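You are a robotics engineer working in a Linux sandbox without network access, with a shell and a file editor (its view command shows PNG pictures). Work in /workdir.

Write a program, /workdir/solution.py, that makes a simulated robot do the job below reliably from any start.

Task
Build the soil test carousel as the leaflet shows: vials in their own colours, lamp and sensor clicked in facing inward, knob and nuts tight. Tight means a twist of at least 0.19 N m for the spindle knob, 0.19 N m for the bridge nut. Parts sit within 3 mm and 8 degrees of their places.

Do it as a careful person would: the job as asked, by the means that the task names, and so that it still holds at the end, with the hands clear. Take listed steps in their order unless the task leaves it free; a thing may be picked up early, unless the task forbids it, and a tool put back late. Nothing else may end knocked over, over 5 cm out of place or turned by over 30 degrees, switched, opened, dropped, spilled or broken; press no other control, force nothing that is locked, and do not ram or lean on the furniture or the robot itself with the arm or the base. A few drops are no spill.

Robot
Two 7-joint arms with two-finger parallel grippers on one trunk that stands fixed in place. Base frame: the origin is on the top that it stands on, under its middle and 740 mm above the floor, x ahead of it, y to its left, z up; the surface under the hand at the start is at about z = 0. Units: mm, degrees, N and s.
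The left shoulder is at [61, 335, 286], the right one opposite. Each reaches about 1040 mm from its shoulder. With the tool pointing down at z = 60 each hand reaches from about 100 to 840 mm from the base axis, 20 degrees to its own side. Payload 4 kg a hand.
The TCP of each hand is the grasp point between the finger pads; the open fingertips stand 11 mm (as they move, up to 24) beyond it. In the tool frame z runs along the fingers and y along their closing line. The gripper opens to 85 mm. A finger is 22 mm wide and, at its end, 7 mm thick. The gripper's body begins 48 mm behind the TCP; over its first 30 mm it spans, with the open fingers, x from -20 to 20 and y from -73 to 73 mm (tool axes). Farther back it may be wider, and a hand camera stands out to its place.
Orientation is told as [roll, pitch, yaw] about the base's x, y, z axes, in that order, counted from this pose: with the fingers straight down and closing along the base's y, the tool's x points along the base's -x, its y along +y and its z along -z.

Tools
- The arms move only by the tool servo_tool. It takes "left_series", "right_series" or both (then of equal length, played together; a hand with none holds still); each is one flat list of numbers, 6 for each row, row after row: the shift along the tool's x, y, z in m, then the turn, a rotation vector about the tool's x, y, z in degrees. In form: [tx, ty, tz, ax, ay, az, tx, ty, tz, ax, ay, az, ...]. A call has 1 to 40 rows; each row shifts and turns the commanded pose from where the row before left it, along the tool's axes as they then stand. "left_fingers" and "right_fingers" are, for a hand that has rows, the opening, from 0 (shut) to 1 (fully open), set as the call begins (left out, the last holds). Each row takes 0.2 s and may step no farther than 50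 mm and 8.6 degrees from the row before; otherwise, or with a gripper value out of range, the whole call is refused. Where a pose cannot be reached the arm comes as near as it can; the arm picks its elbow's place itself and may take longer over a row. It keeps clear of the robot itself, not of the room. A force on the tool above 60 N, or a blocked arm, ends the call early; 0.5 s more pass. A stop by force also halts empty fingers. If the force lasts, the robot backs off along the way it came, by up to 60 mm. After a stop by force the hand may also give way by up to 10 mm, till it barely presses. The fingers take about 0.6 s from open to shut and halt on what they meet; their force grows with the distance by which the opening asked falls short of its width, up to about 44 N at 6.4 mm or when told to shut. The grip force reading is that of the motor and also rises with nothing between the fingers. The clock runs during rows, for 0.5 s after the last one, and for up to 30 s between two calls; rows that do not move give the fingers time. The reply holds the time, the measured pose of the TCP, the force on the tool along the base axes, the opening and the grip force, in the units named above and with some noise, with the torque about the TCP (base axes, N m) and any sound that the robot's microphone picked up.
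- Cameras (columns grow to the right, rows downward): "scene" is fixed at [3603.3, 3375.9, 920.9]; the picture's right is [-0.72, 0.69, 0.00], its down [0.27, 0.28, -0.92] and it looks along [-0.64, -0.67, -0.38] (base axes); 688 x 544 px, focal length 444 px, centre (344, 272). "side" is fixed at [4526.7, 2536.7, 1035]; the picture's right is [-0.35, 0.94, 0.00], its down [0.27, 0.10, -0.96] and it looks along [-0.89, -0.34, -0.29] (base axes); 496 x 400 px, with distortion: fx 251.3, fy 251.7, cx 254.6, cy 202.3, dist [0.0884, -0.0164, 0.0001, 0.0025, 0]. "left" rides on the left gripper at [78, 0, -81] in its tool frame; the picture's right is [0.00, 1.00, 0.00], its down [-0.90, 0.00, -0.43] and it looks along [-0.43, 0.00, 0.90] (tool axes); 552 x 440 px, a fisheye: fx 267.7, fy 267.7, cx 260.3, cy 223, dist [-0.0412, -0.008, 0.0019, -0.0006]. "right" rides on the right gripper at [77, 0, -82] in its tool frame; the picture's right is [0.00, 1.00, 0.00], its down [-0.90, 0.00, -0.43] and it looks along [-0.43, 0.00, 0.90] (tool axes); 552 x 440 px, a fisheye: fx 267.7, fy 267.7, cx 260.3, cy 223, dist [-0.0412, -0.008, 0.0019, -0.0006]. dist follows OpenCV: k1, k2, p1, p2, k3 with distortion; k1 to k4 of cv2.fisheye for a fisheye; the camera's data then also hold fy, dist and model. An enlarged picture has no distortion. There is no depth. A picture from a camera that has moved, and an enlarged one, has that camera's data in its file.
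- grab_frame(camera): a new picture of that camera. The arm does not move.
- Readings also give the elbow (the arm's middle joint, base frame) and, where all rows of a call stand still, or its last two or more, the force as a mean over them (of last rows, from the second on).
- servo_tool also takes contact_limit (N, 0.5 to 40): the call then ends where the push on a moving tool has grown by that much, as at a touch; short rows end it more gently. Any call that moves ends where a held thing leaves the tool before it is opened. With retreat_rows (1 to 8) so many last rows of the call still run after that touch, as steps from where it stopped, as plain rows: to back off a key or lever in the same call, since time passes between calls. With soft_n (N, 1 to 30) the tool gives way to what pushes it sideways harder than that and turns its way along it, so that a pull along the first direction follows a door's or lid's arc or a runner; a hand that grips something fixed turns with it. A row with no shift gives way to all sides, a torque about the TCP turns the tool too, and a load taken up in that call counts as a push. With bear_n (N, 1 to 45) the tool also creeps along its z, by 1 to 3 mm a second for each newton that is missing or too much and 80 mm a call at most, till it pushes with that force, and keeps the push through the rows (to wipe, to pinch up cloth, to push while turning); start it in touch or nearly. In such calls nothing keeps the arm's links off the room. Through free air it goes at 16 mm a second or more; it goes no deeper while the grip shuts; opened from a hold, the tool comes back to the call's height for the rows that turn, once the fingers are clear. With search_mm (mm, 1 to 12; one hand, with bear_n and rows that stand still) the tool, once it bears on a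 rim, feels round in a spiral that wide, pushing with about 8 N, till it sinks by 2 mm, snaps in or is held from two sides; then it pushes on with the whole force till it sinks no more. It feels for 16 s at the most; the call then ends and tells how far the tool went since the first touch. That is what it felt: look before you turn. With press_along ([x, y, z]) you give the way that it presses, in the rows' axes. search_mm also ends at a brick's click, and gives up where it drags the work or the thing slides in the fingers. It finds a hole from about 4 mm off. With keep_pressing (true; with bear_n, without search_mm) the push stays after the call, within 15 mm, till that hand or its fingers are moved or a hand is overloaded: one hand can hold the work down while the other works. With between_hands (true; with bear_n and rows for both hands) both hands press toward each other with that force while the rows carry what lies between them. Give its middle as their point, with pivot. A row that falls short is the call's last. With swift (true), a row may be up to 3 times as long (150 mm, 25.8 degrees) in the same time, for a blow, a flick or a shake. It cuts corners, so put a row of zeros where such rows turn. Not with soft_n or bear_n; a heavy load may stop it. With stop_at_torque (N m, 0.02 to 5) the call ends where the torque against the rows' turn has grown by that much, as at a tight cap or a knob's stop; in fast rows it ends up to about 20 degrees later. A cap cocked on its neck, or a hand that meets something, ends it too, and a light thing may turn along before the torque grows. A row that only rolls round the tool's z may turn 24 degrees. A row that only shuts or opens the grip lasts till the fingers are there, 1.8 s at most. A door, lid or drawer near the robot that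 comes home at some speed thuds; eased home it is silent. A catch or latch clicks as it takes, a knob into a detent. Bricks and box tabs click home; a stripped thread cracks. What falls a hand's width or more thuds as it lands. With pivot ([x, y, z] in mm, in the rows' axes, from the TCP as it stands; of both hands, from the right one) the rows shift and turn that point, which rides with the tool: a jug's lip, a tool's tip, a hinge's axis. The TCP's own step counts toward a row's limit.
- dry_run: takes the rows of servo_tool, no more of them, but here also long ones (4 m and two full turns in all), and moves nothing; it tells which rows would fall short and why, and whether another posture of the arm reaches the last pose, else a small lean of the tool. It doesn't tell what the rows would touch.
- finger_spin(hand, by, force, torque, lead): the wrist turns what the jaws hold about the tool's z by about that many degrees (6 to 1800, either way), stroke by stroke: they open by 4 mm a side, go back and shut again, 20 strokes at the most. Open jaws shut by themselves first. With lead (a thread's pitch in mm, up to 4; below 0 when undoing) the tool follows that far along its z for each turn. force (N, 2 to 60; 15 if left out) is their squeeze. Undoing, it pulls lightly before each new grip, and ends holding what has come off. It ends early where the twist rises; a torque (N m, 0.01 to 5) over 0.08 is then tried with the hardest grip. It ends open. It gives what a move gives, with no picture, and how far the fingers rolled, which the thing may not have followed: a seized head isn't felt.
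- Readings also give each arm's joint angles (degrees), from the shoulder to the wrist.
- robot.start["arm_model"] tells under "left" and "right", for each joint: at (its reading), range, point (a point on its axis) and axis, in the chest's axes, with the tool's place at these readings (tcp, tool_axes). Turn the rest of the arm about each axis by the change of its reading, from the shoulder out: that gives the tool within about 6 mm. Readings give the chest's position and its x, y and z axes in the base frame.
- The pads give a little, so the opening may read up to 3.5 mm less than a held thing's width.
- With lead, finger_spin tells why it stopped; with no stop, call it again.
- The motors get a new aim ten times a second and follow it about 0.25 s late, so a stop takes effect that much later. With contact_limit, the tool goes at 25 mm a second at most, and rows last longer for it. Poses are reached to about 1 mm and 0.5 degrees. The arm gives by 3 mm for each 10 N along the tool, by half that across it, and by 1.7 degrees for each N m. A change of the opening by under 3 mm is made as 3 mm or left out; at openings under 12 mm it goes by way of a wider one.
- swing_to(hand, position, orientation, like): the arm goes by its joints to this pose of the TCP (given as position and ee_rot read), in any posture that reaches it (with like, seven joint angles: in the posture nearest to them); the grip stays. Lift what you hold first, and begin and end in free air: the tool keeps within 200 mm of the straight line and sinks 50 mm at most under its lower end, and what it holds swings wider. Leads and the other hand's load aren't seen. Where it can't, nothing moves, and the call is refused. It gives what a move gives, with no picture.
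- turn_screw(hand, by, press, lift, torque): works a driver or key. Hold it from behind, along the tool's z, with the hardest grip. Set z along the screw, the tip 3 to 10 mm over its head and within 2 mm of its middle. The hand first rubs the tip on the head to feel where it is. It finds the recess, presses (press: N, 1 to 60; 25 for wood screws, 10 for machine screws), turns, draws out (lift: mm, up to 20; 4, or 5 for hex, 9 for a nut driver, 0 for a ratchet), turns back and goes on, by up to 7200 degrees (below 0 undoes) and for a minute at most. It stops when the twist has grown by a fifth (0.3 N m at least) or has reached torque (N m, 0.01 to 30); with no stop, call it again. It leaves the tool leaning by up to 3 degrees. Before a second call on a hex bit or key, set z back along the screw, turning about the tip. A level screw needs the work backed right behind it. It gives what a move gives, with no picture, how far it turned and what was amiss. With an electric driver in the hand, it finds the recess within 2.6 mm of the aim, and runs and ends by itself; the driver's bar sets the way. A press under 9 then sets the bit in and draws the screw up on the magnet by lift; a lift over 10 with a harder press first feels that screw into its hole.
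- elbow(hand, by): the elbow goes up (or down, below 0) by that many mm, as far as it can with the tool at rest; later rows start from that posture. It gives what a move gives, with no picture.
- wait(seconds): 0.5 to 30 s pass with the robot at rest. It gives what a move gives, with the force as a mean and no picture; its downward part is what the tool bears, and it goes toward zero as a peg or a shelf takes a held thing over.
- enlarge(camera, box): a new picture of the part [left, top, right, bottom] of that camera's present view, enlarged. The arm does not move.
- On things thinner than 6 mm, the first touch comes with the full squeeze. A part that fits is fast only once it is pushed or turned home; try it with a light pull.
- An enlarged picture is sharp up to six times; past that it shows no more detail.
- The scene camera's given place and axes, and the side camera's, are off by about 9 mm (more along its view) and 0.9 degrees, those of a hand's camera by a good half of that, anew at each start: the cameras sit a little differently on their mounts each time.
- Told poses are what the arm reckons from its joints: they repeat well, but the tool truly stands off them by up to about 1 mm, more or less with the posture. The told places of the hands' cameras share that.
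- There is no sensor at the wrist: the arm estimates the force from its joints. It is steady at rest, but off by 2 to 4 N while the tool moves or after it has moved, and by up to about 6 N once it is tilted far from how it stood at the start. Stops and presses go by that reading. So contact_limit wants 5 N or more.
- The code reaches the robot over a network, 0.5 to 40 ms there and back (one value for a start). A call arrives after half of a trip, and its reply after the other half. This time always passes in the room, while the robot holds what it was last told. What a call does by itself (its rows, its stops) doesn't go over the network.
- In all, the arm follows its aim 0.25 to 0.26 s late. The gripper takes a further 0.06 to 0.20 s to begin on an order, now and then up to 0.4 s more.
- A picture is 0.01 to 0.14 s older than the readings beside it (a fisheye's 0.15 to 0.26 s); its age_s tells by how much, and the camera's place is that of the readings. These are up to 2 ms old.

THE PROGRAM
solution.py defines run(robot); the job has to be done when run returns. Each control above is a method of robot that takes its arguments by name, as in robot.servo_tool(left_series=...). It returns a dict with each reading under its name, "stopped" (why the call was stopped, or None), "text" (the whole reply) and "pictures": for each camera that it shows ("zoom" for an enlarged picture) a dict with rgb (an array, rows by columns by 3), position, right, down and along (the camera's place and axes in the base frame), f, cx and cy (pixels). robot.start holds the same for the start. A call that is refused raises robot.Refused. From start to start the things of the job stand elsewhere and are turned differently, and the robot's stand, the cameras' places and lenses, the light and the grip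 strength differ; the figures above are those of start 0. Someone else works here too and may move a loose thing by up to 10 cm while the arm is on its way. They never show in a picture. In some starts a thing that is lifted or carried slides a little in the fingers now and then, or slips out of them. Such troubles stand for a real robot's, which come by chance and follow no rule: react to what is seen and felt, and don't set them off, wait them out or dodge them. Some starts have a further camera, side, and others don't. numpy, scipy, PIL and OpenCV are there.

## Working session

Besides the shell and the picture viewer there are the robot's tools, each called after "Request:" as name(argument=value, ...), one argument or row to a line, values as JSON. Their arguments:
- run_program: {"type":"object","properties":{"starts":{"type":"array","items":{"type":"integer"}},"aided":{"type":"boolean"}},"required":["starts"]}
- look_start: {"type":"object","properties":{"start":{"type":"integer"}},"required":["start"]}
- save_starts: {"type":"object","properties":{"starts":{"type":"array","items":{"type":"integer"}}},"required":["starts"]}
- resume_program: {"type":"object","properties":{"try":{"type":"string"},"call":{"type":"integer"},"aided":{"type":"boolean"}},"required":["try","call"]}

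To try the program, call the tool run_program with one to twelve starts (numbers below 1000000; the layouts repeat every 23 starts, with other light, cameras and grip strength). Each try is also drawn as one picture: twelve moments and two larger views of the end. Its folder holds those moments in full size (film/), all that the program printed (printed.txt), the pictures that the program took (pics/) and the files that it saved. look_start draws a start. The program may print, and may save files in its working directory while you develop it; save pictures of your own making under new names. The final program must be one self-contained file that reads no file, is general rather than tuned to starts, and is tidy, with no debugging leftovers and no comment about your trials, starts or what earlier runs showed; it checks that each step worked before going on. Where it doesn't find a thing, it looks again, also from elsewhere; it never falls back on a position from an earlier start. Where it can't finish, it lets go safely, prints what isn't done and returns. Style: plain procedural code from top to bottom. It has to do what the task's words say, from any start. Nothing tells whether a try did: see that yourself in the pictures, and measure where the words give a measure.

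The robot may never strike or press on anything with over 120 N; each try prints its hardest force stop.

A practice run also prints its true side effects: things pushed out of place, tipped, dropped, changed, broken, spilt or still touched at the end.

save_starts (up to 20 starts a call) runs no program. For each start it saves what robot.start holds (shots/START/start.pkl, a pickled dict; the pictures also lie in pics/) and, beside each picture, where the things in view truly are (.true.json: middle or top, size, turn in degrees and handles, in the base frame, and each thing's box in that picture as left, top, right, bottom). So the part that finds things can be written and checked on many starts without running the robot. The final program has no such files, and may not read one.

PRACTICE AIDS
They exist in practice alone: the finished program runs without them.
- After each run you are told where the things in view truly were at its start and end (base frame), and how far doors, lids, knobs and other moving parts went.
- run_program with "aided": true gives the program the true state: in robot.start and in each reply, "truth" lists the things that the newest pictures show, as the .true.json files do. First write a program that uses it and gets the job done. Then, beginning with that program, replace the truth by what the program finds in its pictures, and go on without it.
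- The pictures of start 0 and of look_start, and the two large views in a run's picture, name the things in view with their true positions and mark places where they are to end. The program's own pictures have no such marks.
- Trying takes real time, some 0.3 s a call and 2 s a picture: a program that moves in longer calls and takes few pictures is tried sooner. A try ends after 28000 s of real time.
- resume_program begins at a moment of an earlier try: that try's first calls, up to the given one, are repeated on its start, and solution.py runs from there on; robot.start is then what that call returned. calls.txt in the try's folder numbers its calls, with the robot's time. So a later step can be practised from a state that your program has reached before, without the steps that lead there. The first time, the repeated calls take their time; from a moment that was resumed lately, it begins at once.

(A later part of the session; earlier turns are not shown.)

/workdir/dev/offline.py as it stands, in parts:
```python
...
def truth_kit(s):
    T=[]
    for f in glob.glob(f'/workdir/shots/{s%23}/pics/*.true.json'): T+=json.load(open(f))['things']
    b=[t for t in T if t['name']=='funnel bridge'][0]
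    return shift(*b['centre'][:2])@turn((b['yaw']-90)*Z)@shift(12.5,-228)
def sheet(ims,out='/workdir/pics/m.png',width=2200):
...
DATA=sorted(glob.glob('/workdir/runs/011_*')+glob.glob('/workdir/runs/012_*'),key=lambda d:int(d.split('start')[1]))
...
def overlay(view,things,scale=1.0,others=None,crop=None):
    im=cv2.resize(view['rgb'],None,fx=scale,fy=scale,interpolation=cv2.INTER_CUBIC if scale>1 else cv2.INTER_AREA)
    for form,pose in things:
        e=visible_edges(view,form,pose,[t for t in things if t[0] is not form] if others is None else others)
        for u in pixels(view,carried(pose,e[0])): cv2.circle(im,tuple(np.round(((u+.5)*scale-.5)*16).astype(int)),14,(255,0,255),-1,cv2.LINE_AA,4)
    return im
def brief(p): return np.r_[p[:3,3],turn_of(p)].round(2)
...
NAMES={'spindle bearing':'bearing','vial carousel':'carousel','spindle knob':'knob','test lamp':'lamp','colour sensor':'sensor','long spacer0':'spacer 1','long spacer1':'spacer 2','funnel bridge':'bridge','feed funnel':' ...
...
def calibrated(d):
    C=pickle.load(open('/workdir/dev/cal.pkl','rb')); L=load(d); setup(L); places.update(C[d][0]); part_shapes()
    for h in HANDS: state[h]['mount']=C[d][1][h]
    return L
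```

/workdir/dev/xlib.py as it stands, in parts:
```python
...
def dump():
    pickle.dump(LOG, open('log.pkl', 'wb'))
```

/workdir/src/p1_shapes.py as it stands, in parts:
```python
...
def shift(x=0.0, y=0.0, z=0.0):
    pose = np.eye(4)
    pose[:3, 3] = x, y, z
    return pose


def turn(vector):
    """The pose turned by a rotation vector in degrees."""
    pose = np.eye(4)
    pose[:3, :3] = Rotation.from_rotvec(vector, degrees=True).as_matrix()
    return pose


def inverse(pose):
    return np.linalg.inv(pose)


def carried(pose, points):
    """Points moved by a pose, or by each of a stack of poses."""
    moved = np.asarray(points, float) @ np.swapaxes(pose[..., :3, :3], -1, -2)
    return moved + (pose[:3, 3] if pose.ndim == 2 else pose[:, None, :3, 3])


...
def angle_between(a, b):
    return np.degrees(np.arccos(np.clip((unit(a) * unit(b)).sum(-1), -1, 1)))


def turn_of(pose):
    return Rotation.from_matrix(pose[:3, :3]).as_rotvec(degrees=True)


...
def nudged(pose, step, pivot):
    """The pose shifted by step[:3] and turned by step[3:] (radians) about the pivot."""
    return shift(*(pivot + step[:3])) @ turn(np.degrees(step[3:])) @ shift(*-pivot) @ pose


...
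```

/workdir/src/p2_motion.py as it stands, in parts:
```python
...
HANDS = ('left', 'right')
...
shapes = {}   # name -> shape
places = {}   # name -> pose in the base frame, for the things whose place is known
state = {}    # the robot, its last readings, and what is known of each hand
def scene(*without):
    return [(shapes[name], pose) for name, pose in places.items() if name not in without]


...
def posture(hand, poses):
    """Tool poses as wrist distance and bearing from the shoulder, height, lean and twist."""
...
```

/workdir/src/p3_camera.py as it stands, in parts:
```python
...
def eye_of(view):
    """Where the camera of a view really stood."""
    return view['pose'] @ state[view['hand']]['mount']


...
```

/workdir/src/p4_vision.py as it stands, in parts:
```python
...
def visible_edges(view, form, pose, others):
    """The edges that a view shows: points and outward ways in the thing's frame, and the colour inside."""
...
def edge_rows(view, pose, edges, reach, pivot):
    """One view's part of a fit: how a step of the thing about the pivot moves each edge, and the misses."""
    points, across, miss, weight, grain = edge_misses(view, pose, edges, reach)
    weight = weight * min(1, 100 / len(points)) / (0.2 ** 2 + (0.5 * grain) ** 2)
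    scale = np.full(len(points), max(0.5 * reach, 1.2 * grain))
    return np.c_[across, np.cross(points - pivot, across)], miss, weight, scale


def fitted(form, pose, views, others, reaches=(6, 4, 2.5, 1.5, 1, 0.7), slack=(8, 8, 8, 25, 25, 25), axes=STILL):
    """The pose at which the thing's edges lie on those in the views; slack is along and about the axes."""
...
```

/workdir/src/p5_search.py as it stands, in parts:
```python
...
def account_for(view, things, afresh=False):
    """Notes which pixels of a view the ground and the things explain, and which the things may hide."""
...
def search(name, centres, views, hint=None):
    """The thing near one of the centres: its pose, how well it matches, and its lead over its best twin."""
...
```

View /workdir/pics/m.png

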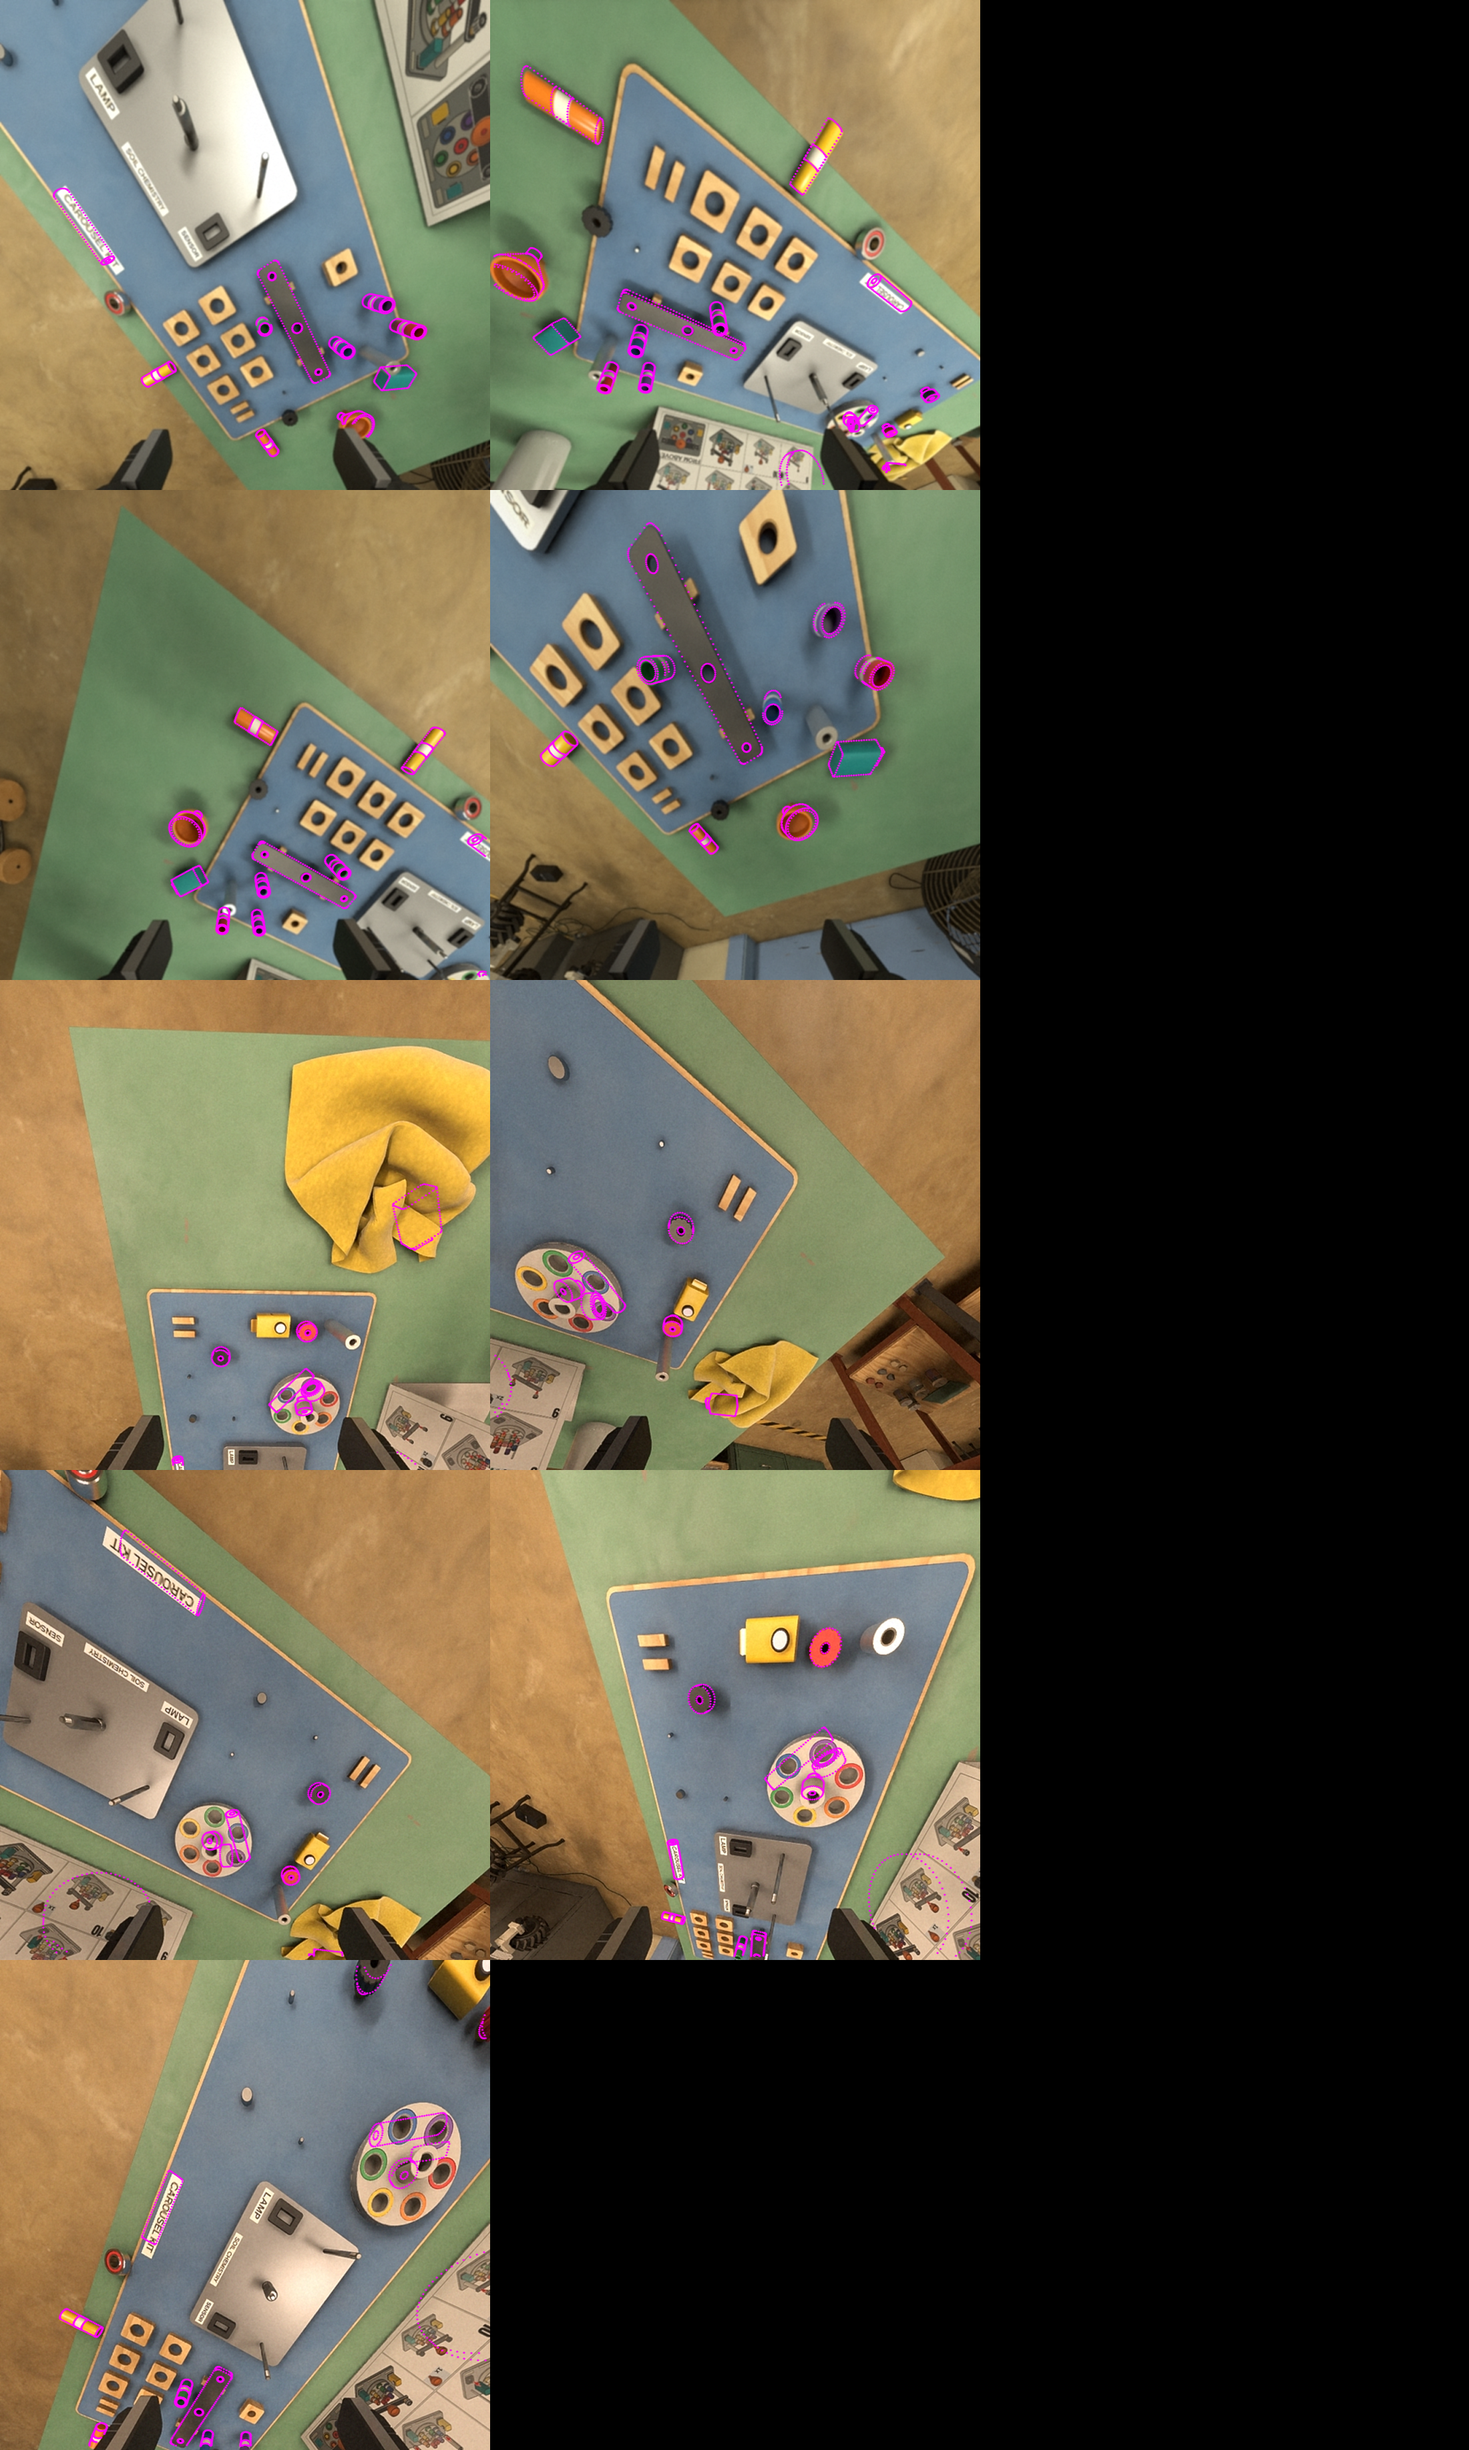

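```bash
cd /workdir && cat > dev/t7.py <<'EOF'
exec(open('/workdir/dev/offline.py').read())
ims=[]
for s,tags in [(5,['feed funnel','spindle bearing','test lamp','spindle knob']),(8,['feed funnel','long spacer0','yellow vial','funnel bridge']),(3,['vial carousel','colour sensor','bridge nut0','red vial'])]:
    L=calibrated([d for d in DATA if d.endswith(f'start{s}')][0]); corr=places['board']@inverse(truth_kit(s))
    for tag in tags:
        t=L['truth'][tag]; n=NAMES[tag]; f=shapes[n]; V=[v for v in L['views'] if v['tag']==tag]
        for v in V: account_for(v,scene(),True)
        c=carried(corr,t['centre'])
        if t['tilt']==0: p=fitted(f,shift(*c)@turn((t['yaw']-90)*Z)@shift(*-f['centre']),V,scene('surroundings'),(2,1.5,1,1,.7),(2,2,2,1,1,20))
        else: p=search(n,[c],V)[0]
        ims.append(overlay(V[0],[(f,p)],1,[])); print(tag,(carried(p,f['centre'])-c).round(1),angle_between(p[:3,2],Z).round(1),t['tilt'])
sheet(ims,width=2208)
EOF
python dev/t7.py
```

```text
feed funnel [-0.7  0.3 -0.5] 1.1 0
spindle bearing [-1.3  0.6  0.7] 23.3 22
test lamp [-2.3 -0.  -1.9] 89.8 90
spindle knob [-1.4  0.   0.3] 0.7 0
feed funnel [-0.5 -0.7 -0.3] 0.6 0
long spacer0 [ 0.  -1.  -2.8] 0.3 0
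yellow vial [ 0.3 -0.6 -0.5] 2.1 0
funnel bridge [ 0.4  0.2 -0.8] 1.3 0
vial carousel [-1.3 -0.3 -1.2] 0.6 0
colour sensor [ 0.1 -0.4 -1.3] 90.7 90
bridge nut0 [-0.1  0.6 -0.5] 0.4 0
red vial [-0.7  0.5 -0.3] 2.6 0
```

View /workdir/pics/m.png

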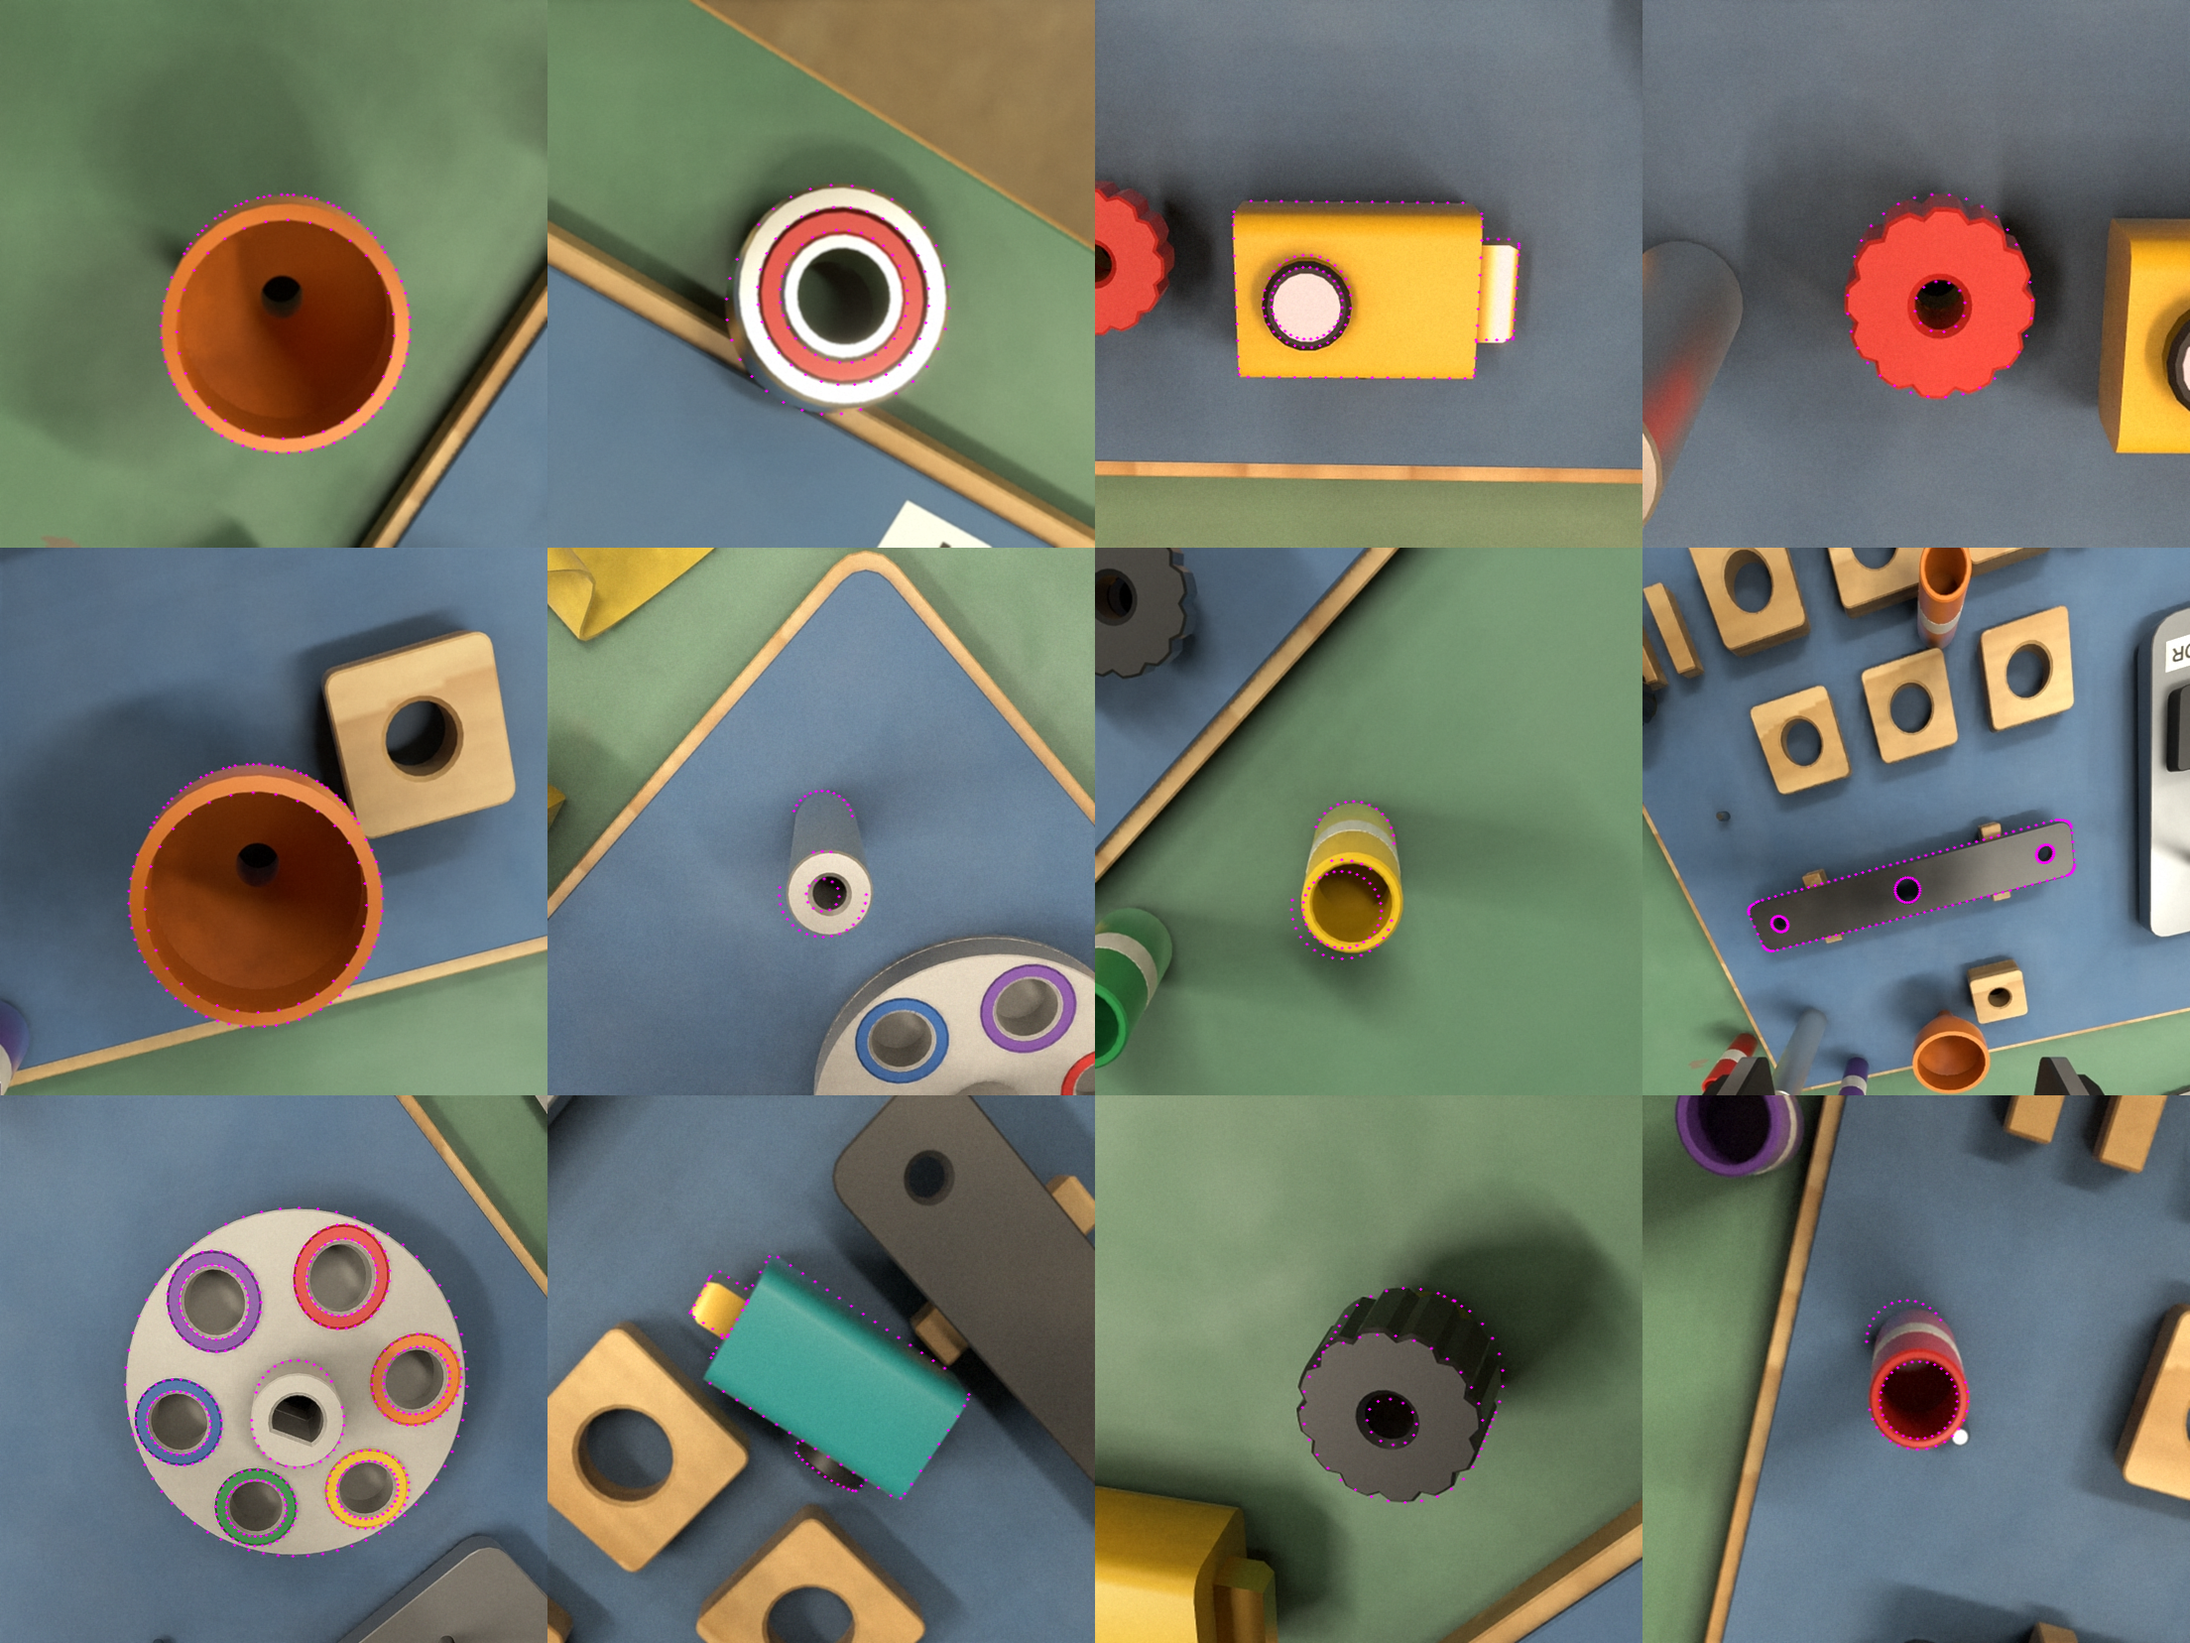

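```bash
cd /workdir && cat > dev/t8.py <<'EOF'
exec(open('/workdir/dev/offline.py').read())
L=calibrated([d for d in DATA if d.endswith('start8')][0]); ims=[]
for v in [v for v in L['views'] if v['tag']=='plate'][:8:2]:
    im=overlay(v,scene('surroundings'),2); ims.append(im[100:950])
sheet(ims,width=2208)
EOF
python dev/t8.py
```

```text
(no output)
```

View /workdir/pics/m.png

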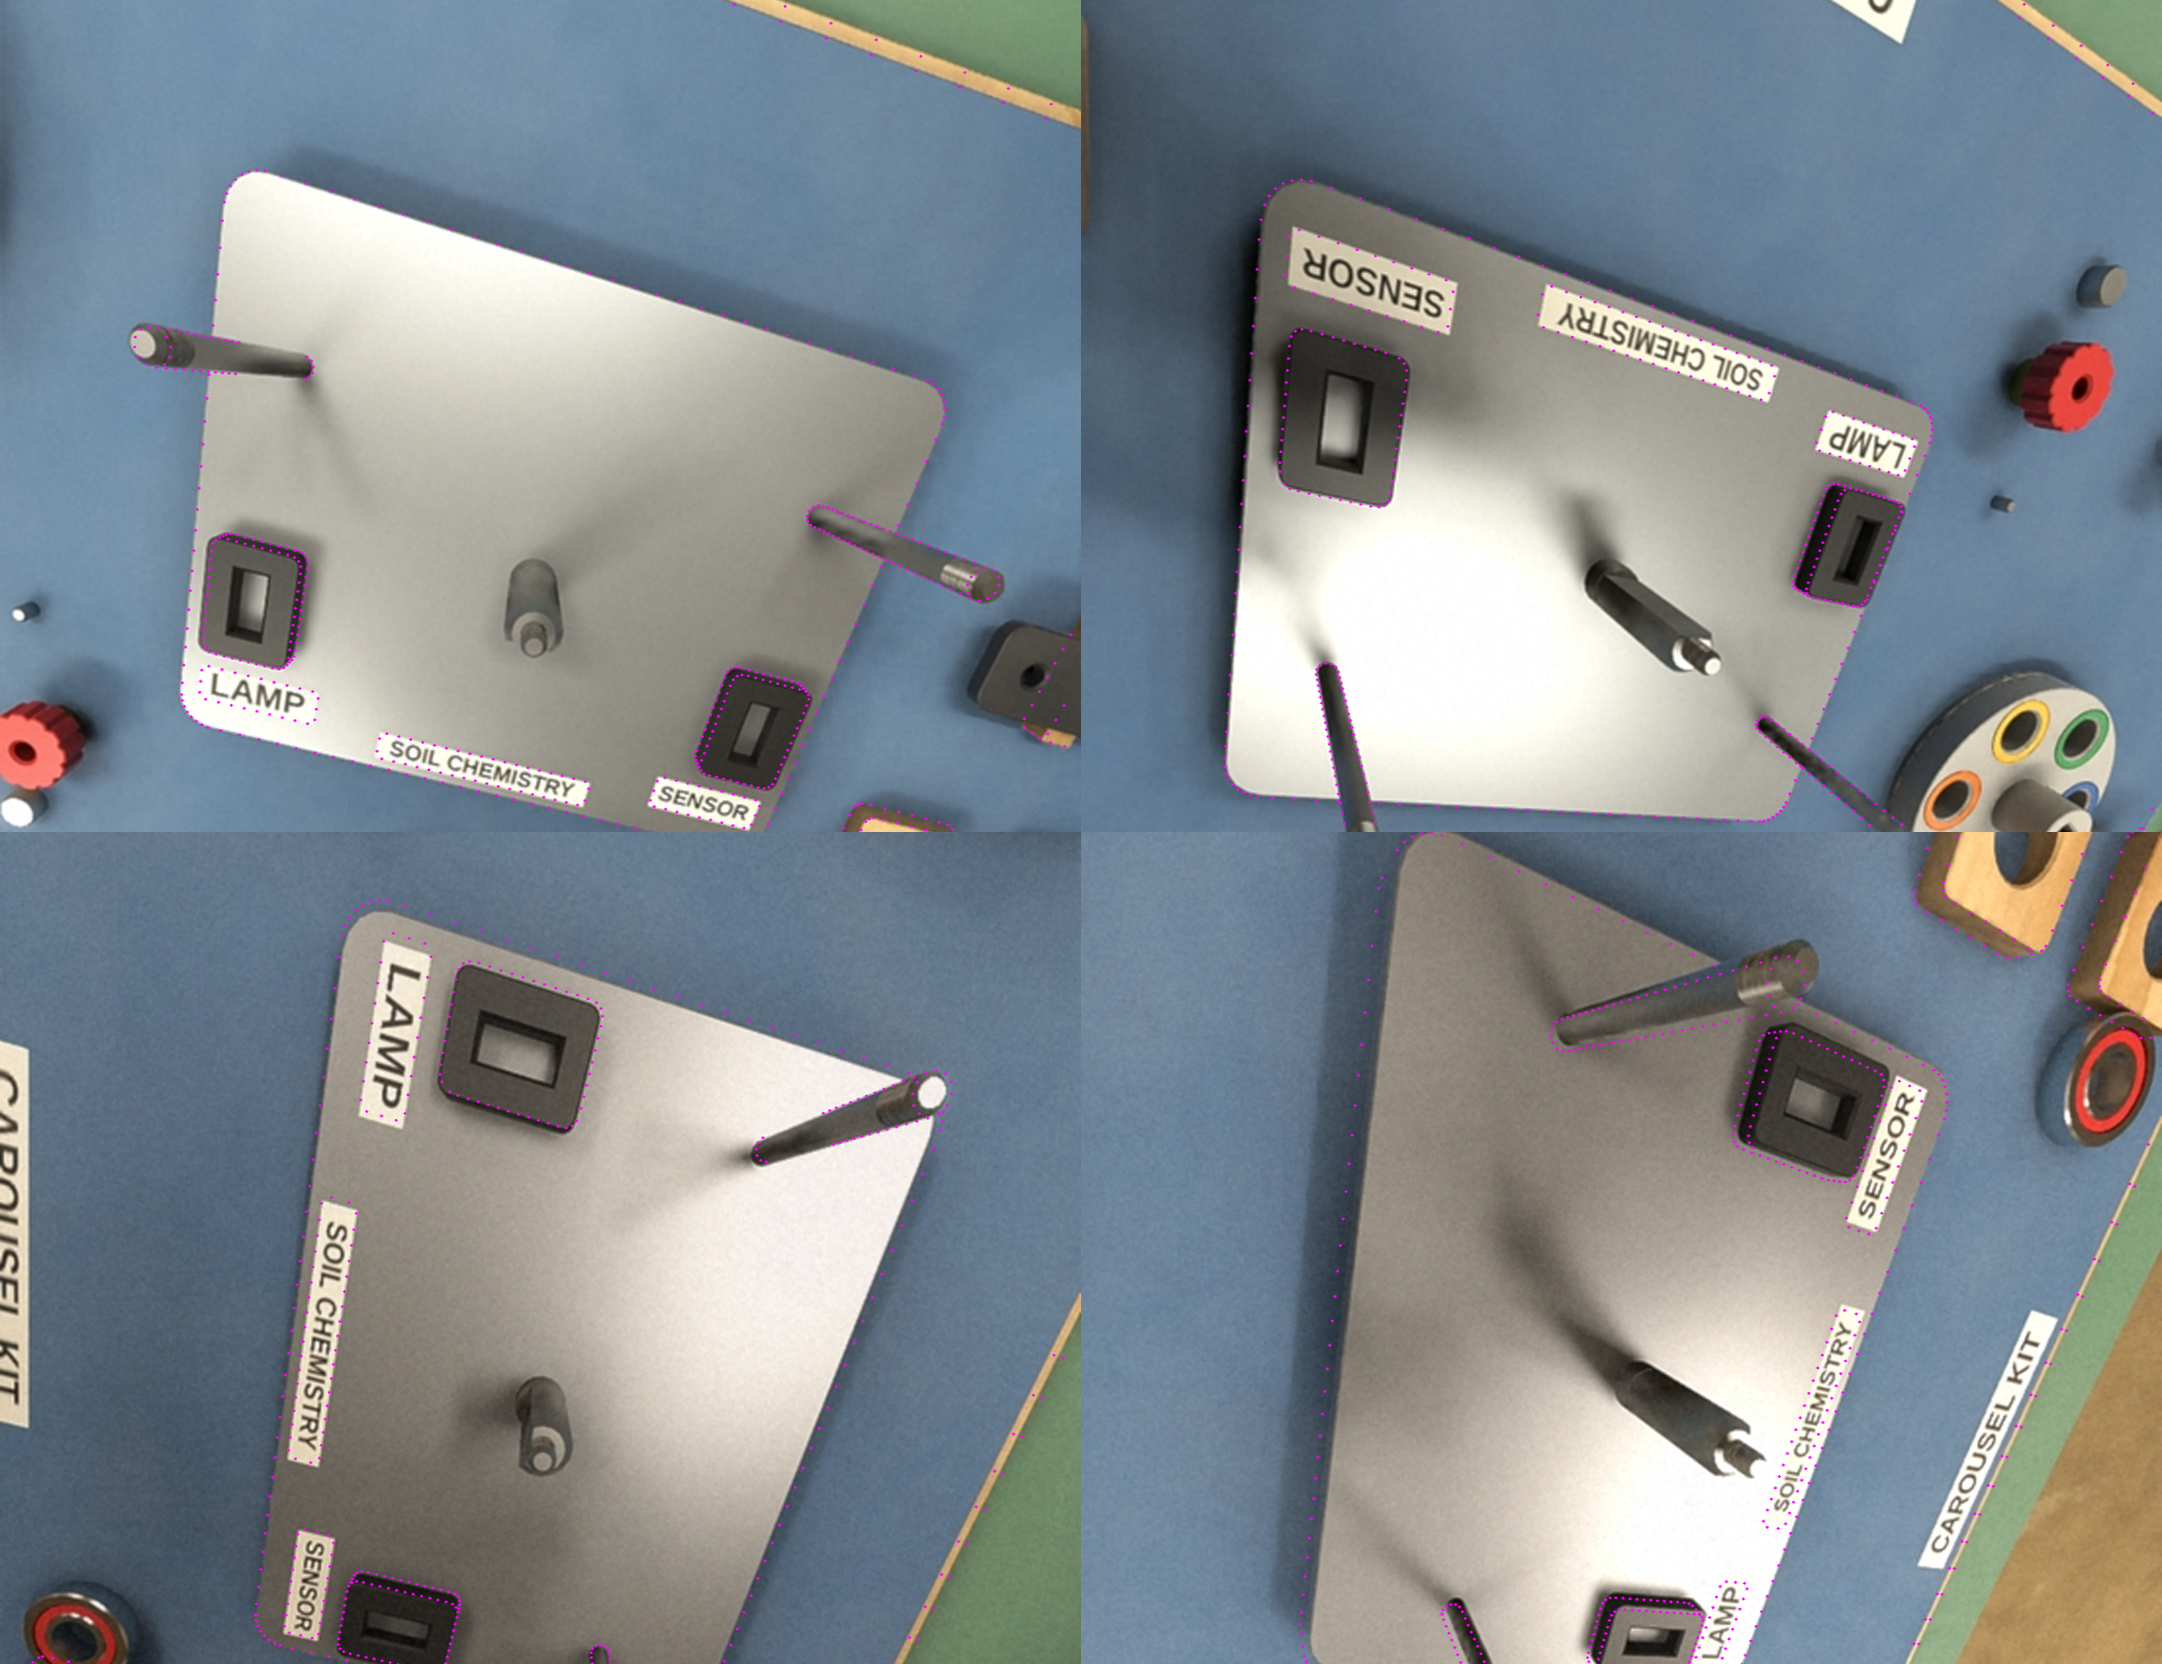

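```bash
cd /workdir && cat > dev/ba2.py <<'EOF'
"""joint fit: per-view pose (free), per-run board/plate pose, shared per-solid dims"""
exec(open('/workdir/dev/offline.py').read())
from scipy.spatial import cKDTree
import scipy.sparse as sp, scipy.sparse.linalg as spl
def solid_index(f): return np.concatenate([[i]*len(p['edges']) for i,p in enumerate(f['solids'])]).astype(int)
def dims_rows(f,idx,pts,acr):
    R=np.zeros((len(pts),6))
    for i in set(idx):
        c=f['solids'][i]['corners']; lo,hi=c.min(0),c.max(0); m=idx==i; u=(pts[m]-(lo+hi)/2)/np.maximum((hi-lo)/2,1e-6)
        t=(u[:,2]+1)/2 if hi[2]-lo[2]>1 else np.ones(m.sum())
        R[m]=np.c_[acr[m,:2],acr[m,:2]*u[:,:2],acr[m,2]*(1-t),acr[m,2]*t]
    return R
runs=[]
for d in DATA:
    L=calibrated(d); V=[v for v in L['views'] if v['tag'] in('plate','survey')]
    runs.append(dict(d=d,V=V,places=dict(places),state={h:dict(state[h]) for h in HANDS}))
    for v in V: v['pose0']=v['pose'].copy(); v['drift']=np.zeros(6)
names=['board','plate']; off={}; n=0
for k in names: off[k]=n; n+=6*len(shapes[k]['solids'])
ND=n; tree={k:cKDTree(shapes[k]['edges'][:,0]) for k in names}; sidx={k:solid_index(shapes[k]) for k in names}
for r in runs:
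    r['o']=n; n+=6
    for v in r['V']: v['o']=n; n+=6
slack=np.zeros(n); slack[:ND]=2
slack[[off['board']+6+i for i in (0,1,2,3,5)]]=[1e-3,1e-3,.3,.3,1e-3]
for r in runs:
    slack[r['o']:r['o']+6]=[5,5,1e-3,1e-6,1e-6,.05]
    for v in r['V']: slack[v['o']:v['o']+6]=[1.5,1.5,1.5,.005,.005,.005]
for it,reach in enumerate((3,2,1.5,1.2)):
    I,J,Vv,M,W,S=[],[],[],[],[],[]; row=0; drift=np.zeros(n)
    for r in runs:
        places.update(r['places']); state.update(r['state'])
        for v in r['V']:
            drift[v['o']:v['o']+6]=v['drift']
            for k in names:
                if it==0: v[k]=visible_edges(v,shapes[k],places[k],scene(k))
                e=v[k]
                if not len(e[0]): continue
                pivot=places[k][:3,3]; mv,miss,w,sc=edge_rows(v,places[k],e,reach,pivot); eye=eye_of(v)
                sw=mv[:,3:]+np.cross(pivot-eye[:3,3],mv[:,:3]); idx=sidx[k][tree[k].query(e[0])[1]]
                for cols,vals in [(v['o']+np.zeros(len(mv),int),-np.c_[mv[:,:3],sw]),(off[k]+6*idx,dims_rows(shapes[k],idx,e[0],e[1]))]+([(r['o']+np.zeros(len(mv),int),mv)] if k=='plate' else []):
                    I.append(np.repeat(row+np.arange(len(mv)),6)); J.append((cols[:,None]+np.arange(6)).ravel()); Vv.append(vals.ravel())
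                row+=len(mv); M.append(miss); W.append(w); S.append(sc)
            v['maps']={}
    A=sp.csr_matrix((np.concatenate(Vv),(np.concatenate(I),np.concatenate(J))),shape=(row,n)); M,W,S=map(np.concatenate,(M,W,S)); x=np.zeros(n)
    for _ in range(4):
        t=W/(1+((M-A@x)/S)**2)**2; H=(A.T@sp.diags(t)@A).toarray()+np.diag(slack**-2.); x=np.linalg.solve(H,A.T@(t*M)-drift/slack**2)
    print(it,np.median(np.abs(M-A@x)))
    for r in runs:
        state.update(r['state']); r['places']['plate']=nudged(r['places']['plate'],x[r['o']:r['o']+6],r['places']['plate'][:3,3])
        for v in r['V']:
            st=x[v['o']:v['o']+6]; v['drift']+=st; v['pose']=nudged(v['pose'],st,eye_of(v)[:3,3])
for k in names:
    for i,p in enumerate(shapes[k]['solids']):
        if len(p['edges']): c=p['corners']; lo,hi=c.min(0),c.max(0); print(k,i,p['colour'],(np.r_[(lo+hi)[:2]/2,(hi-lo)[:2]/2,lo[2],hi[2]]+x[off[k]+6*i:][:6]).round(2),x[off[k]+6*i:][:6].round(1))
print('plate vs board',np.array([brief(inverse(r['places']['board'])@r['places']['plate'])[[0,1,5]] for r in runs]).T)
pickle.dump([(r['d'],[(v['hand'],v['tag'],v['tool'],v['pose0'],v['pose']) for v in r['V']],r['state']['left']['mount'],r['state']['right']['mount']) for r in runs],open('dev/ba2.pkl','wb'))
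for r in runs[7:9]:
    for v in r['V']:
        T=v['pose']@inverse(v['pose0']); print(v['hand'],v['tag'],(carried(T,v['tool'][:3,3])-v['tool'][:3,3]).round(1),turn_of(T).round(2),posture(v['hand'],v['tool']).round())
EOF
time python dev/ba2.py
```

```text
0 0.22101957115865525
1 0.20346142106477466
2 0.19864199299022645
3 0.1980865232051197
board 0 wood [ 12.57  -0.18 159.11 357.23   4.87  10.04] [ 0.1 -0.2  1.1  2.2  4.9 -0.8]
board 1 mat [ 12.5   -0.   155.15 354.09  10.95  11.  ] [-0.  -0.   0.1  2.1  0.  -0. ]
board 2 wood [-92.02 189.22  15.72  15.63  12.19  29.57] [ 0.5 -0.8 -0.3 -0.4  1.2  0.6]
board 3 wood [ 67.42 149.43  18.83  18.88  12.19  23.31] [-0.1 -0.6 -0.2 -0.1  1.2  1.3]
board 4 wood [ 67.37 204.15  18.84  18.88  12.45  23.39] [-0.1 -0.9 -0.2 -0.1  1.5  1.4]
board 5 wood [ 67.34 258.92  18.81  18.78  12.28  23.46] [-0.2 -1.1 -0.2 -0.2  1.3  1.5]
board 6 wood [127.17 149.4   18.85  18.9   12.22  23.3 ] [-0.3 -0.6 -0.1 -0.1  1.2  1.3]
board 7 wood [127.2  204.17  18.78  18.84  12.27  23.33] [-0.3 -0.8 -0.2 -0.2  1.3  1.3]
board 8 wood [127.23 258.93  18.68  18.8   12.27  23.26] [-0.3 -1.1 -0.3 -0.2  1.3  1.3]
board 9 wood [ 122.34 -318.15   14.44    4.16   12.43   21.54] [-0.2  1.3 -0.6 -0.3  1.4  0.5]
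board 10 wood [ 122.3  -299.18   14.43    4.2    12.11   21.64] [-0.2  1.3 -0.6 -0.3  1.1  0.6]
board 11 wood [122.25 299.26  14.46   4.3   12.61  21.31] [-0.2 -1.2 -0.5 -0.2  1.6  0.3]
board 12 wood [122.29 318.17  14.45   4.34  12.71  21.35] [-0.2 -1.3 -0.6 -0.2  1.7  0.3]
board 13 wood [-12.42 177.16  19.83   4.87  12.32  25.53] [ 0.1 -0.8 -0.2 -0.1  1.3  0.5]
board 14 wood [-12.46 276.76  19.79   4.79  12.34  25.62] [ 0.  -1.2 -0.2 -0.2  1.3  0.6]
plate 0 steel [-3.85  0.   74.38 97.26 11.42 26.57] [ 0.1  0.  -0.6 -0.2  0.4  0.6]
plate 3 white [62.86 -0.    4.69 34.93 26.05 27.07] [-0.1 -0.   0.2 -0.1  0.   1. ]
plate 4 steel [-38.71 -73.68   2.83   2.93  26.86 123.2 ] [ 0.1  0.  -0.1 -0.   0.9  1.2]
plate 5 black [ 26.03 -77.62  16.85  12.85  27.17  35.29] [ 0.  -0.1 -0.1  0.3  1.2  1.3]
plate 6 white [ 55.84 -73.63   5.66  18.01  26.05  27.07] [-0.2  0.4  0.2  0.   0.   1. ]
plate 7 steel [-38.7   73.68   2.98   2.86  26.83 123.07] [ 0.1 -0.   0.  -0.1  0.8  1.1]
plate 8 black [26.05 77.61 16.89 12.91 27.29 35.15] [ 0.   0.1 -0.1  0.4  1.3  1.1]
plate 9 white [55.88 73.67  5.63 18.05 26.05 27.03] [-0.1 -0.3  0.1  0.   0.   0.9]
plate vs board [[ 0.49  0.54  0.49  0.45  0.41  0.46  0.4   0.53  0.48  0.42  0.53  0.49  0.45  0.53]
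 [-0.    0.08  0.06  0.19  0.09  0.09  0.1   0.11  0.03  0.08  0.06  0.06  0.05  0.04]
 [ 0.01  0.01  0.02  0.   -0.02  0.01  0.02 -0.01  0.   -0.01  0.02  0.01 -0.    0.02]]
left plate [-0.1  0.3 -0.3] [0.02 0.04 0.02] [543. -35. 185.   0.   0. -85.]
left plate [-0.3  0.6  0.4] [-0.   -0.06  0.04] [562. -23. 183.  16.  15.  23.]
left plate [-0.5 -0.1  0.1] [0.1  0.   0.01] [377. -41. 177. -16.  16. 101.]
left plate [0.4 0.6 0.2] [ 0.05 -0.04 -0.06] [ 427.  -49.  185.  -22.    0. -101.]
left survey [ 0.2  0.7 -0.1] [-0.05 -0.02 -0.  ] [548. -31. 279.  -0.   0. -89.]
left survey [ 0.4  0.3 -0.1] [-0.06  0.05 -0.01] [601. -17. 274.  15.  16.  47.]
left survey [ 0.  -0.7 -0.3] [-0.02 -0.01 -0.03] [359. -35. 279.   0.   0.  65.]
left survey [ 0.2 -0.   0.2] [ 0.17 -0.02 -0.11] [363. -58. 274. -16. -16. -62.]
left survey [ 0.2 -0.7 -0.4] [-0.1  -0.16  0.01] [199.  -8. 279.  -0.  -0. -82.]
left survey [ 0.7 -1.1  0.7] [0.   0.02 0.03] [328.  13. 274.  16.  15.  17.]
right plate [-0.6  0.2  1.6] [-0.32 -0.33 -0.16] [521.  41. 184.  -0.   0. -71.]
right plate [ 0.1 -1.7  0.7] [ 0.48  0.04 -0.14] [510.  54. 183. -16.  16.  37.]
right plate [ 0.9 -2.3  1.5] [0.17 0.26 0.08] [377.  28. 177. -16. -16. 122.]
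right plate [-0.3  0.4  1.8] [-0.32  0.07 -0.01] [ 464.   22.  187.    0.  -22. -112.]
right survey [-1.6  0.7  0.8] [ 0.05  0.04 -0.19] [556.  -3. 269. -16. -16. -87.]
right survey [-2.1  0.6  0.8] [ 0.11 -0.06  0.17] [572.  23. 257. -16.  16.   7.]
right survey [-1.1 -0.4  1.5] [ 0.13 -0.22 -0.04] [585.  20. 279.   0.   0.  10.]
right survey [-1.   1.1  1.1] [-0.1   0.07 -0.24] [ 438.   13.  269.  -16.  -16. -103.]
left plate [ 0.1  0.8 -0.3] [-0.    0.12 -0.07] [ 473.  -15.  184.   -0.   -0. -105.]
left plate [-0.8  0.3  0.2] [0.01 0.09 0.1 ] [532.  -2. 182.  16.  16.   2.]
left plate [-0.1  0.1  0.1] [0.01 0.03 0.02] [318. -10. 183. -16.  16. 100.]
left plate [-0.2  0.4  0.3] [-0.04  0.06 -0.09] [601. -24. 185.  16. -16. -36.]
left survey [-2.9 -0.2 -1.3] [-0.09  0.17 -0.13] [576.  -8. 254. -22.   0. -52.]
left survey [-2.1  1.4  0.1] [-0.18 -0.05 -0.07] [633.   1. 263. -15.  16.  59.]
left survey [-0.9  0.1 -0.6] [0.05 0.02 0.01] [619. -13. 279.   0.  -0.  74.]
left survey [-1.7 -0.3  0.4] [0.1  0.1  0.13] [523. -26. 269. -16. -16. -64.]
left survey [ 0.2  0.3 -0.5] [ 0.05 -0.08 -0.06] [446. -10. 279.  -0.   0. -80.]
left survey [-0.3  0.  -0.4] [-0.02  0.03  0.05] [562.   2. 272.  15.  16.  28.]
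left survey [ 0.3 -0.  -0.2] [-0.01 -0.06 -0.01] [264. -29. 279.  -0.   0.  60.]
left survey [ 1.3  0.4 -0.2] [ 0.06  0.1  -0.04] [266. -62. 272. -16. -16. -58.]
left survey [1.7 0.4 0.1] [ 0.01 -0.02 -0.02] [ 240. -103.  273.  -16.  -15.  -17.]
left survey [ 0.6  0.3 -0.3] [-0.02 -0.1   0.01] [296. -26. 272.  22.  -0.  56.]
right plate [ 2.1 -2.1  1.8] [ 0.11  0.17 -0.15] [654.  52. 185.   0.   0. -52.]
right plate [0.  1.  1.8] [-0.31  0.16 -0.15] [556.  60. 180. -22.  -0.  60.]
right plate [ 0.  -3.1  1.5] [ 0.19 -0.1  -0.26] [ 574.   40.  188.   -0.  -22. -130.]
right plate [-1.   0.7  2.1] [-0.28 -0.03 -0.2 ] [507.  47. 177. -15. -16. 103.]
real	0m49.911s
user	0m47.587s
sys	0m1.840s
```

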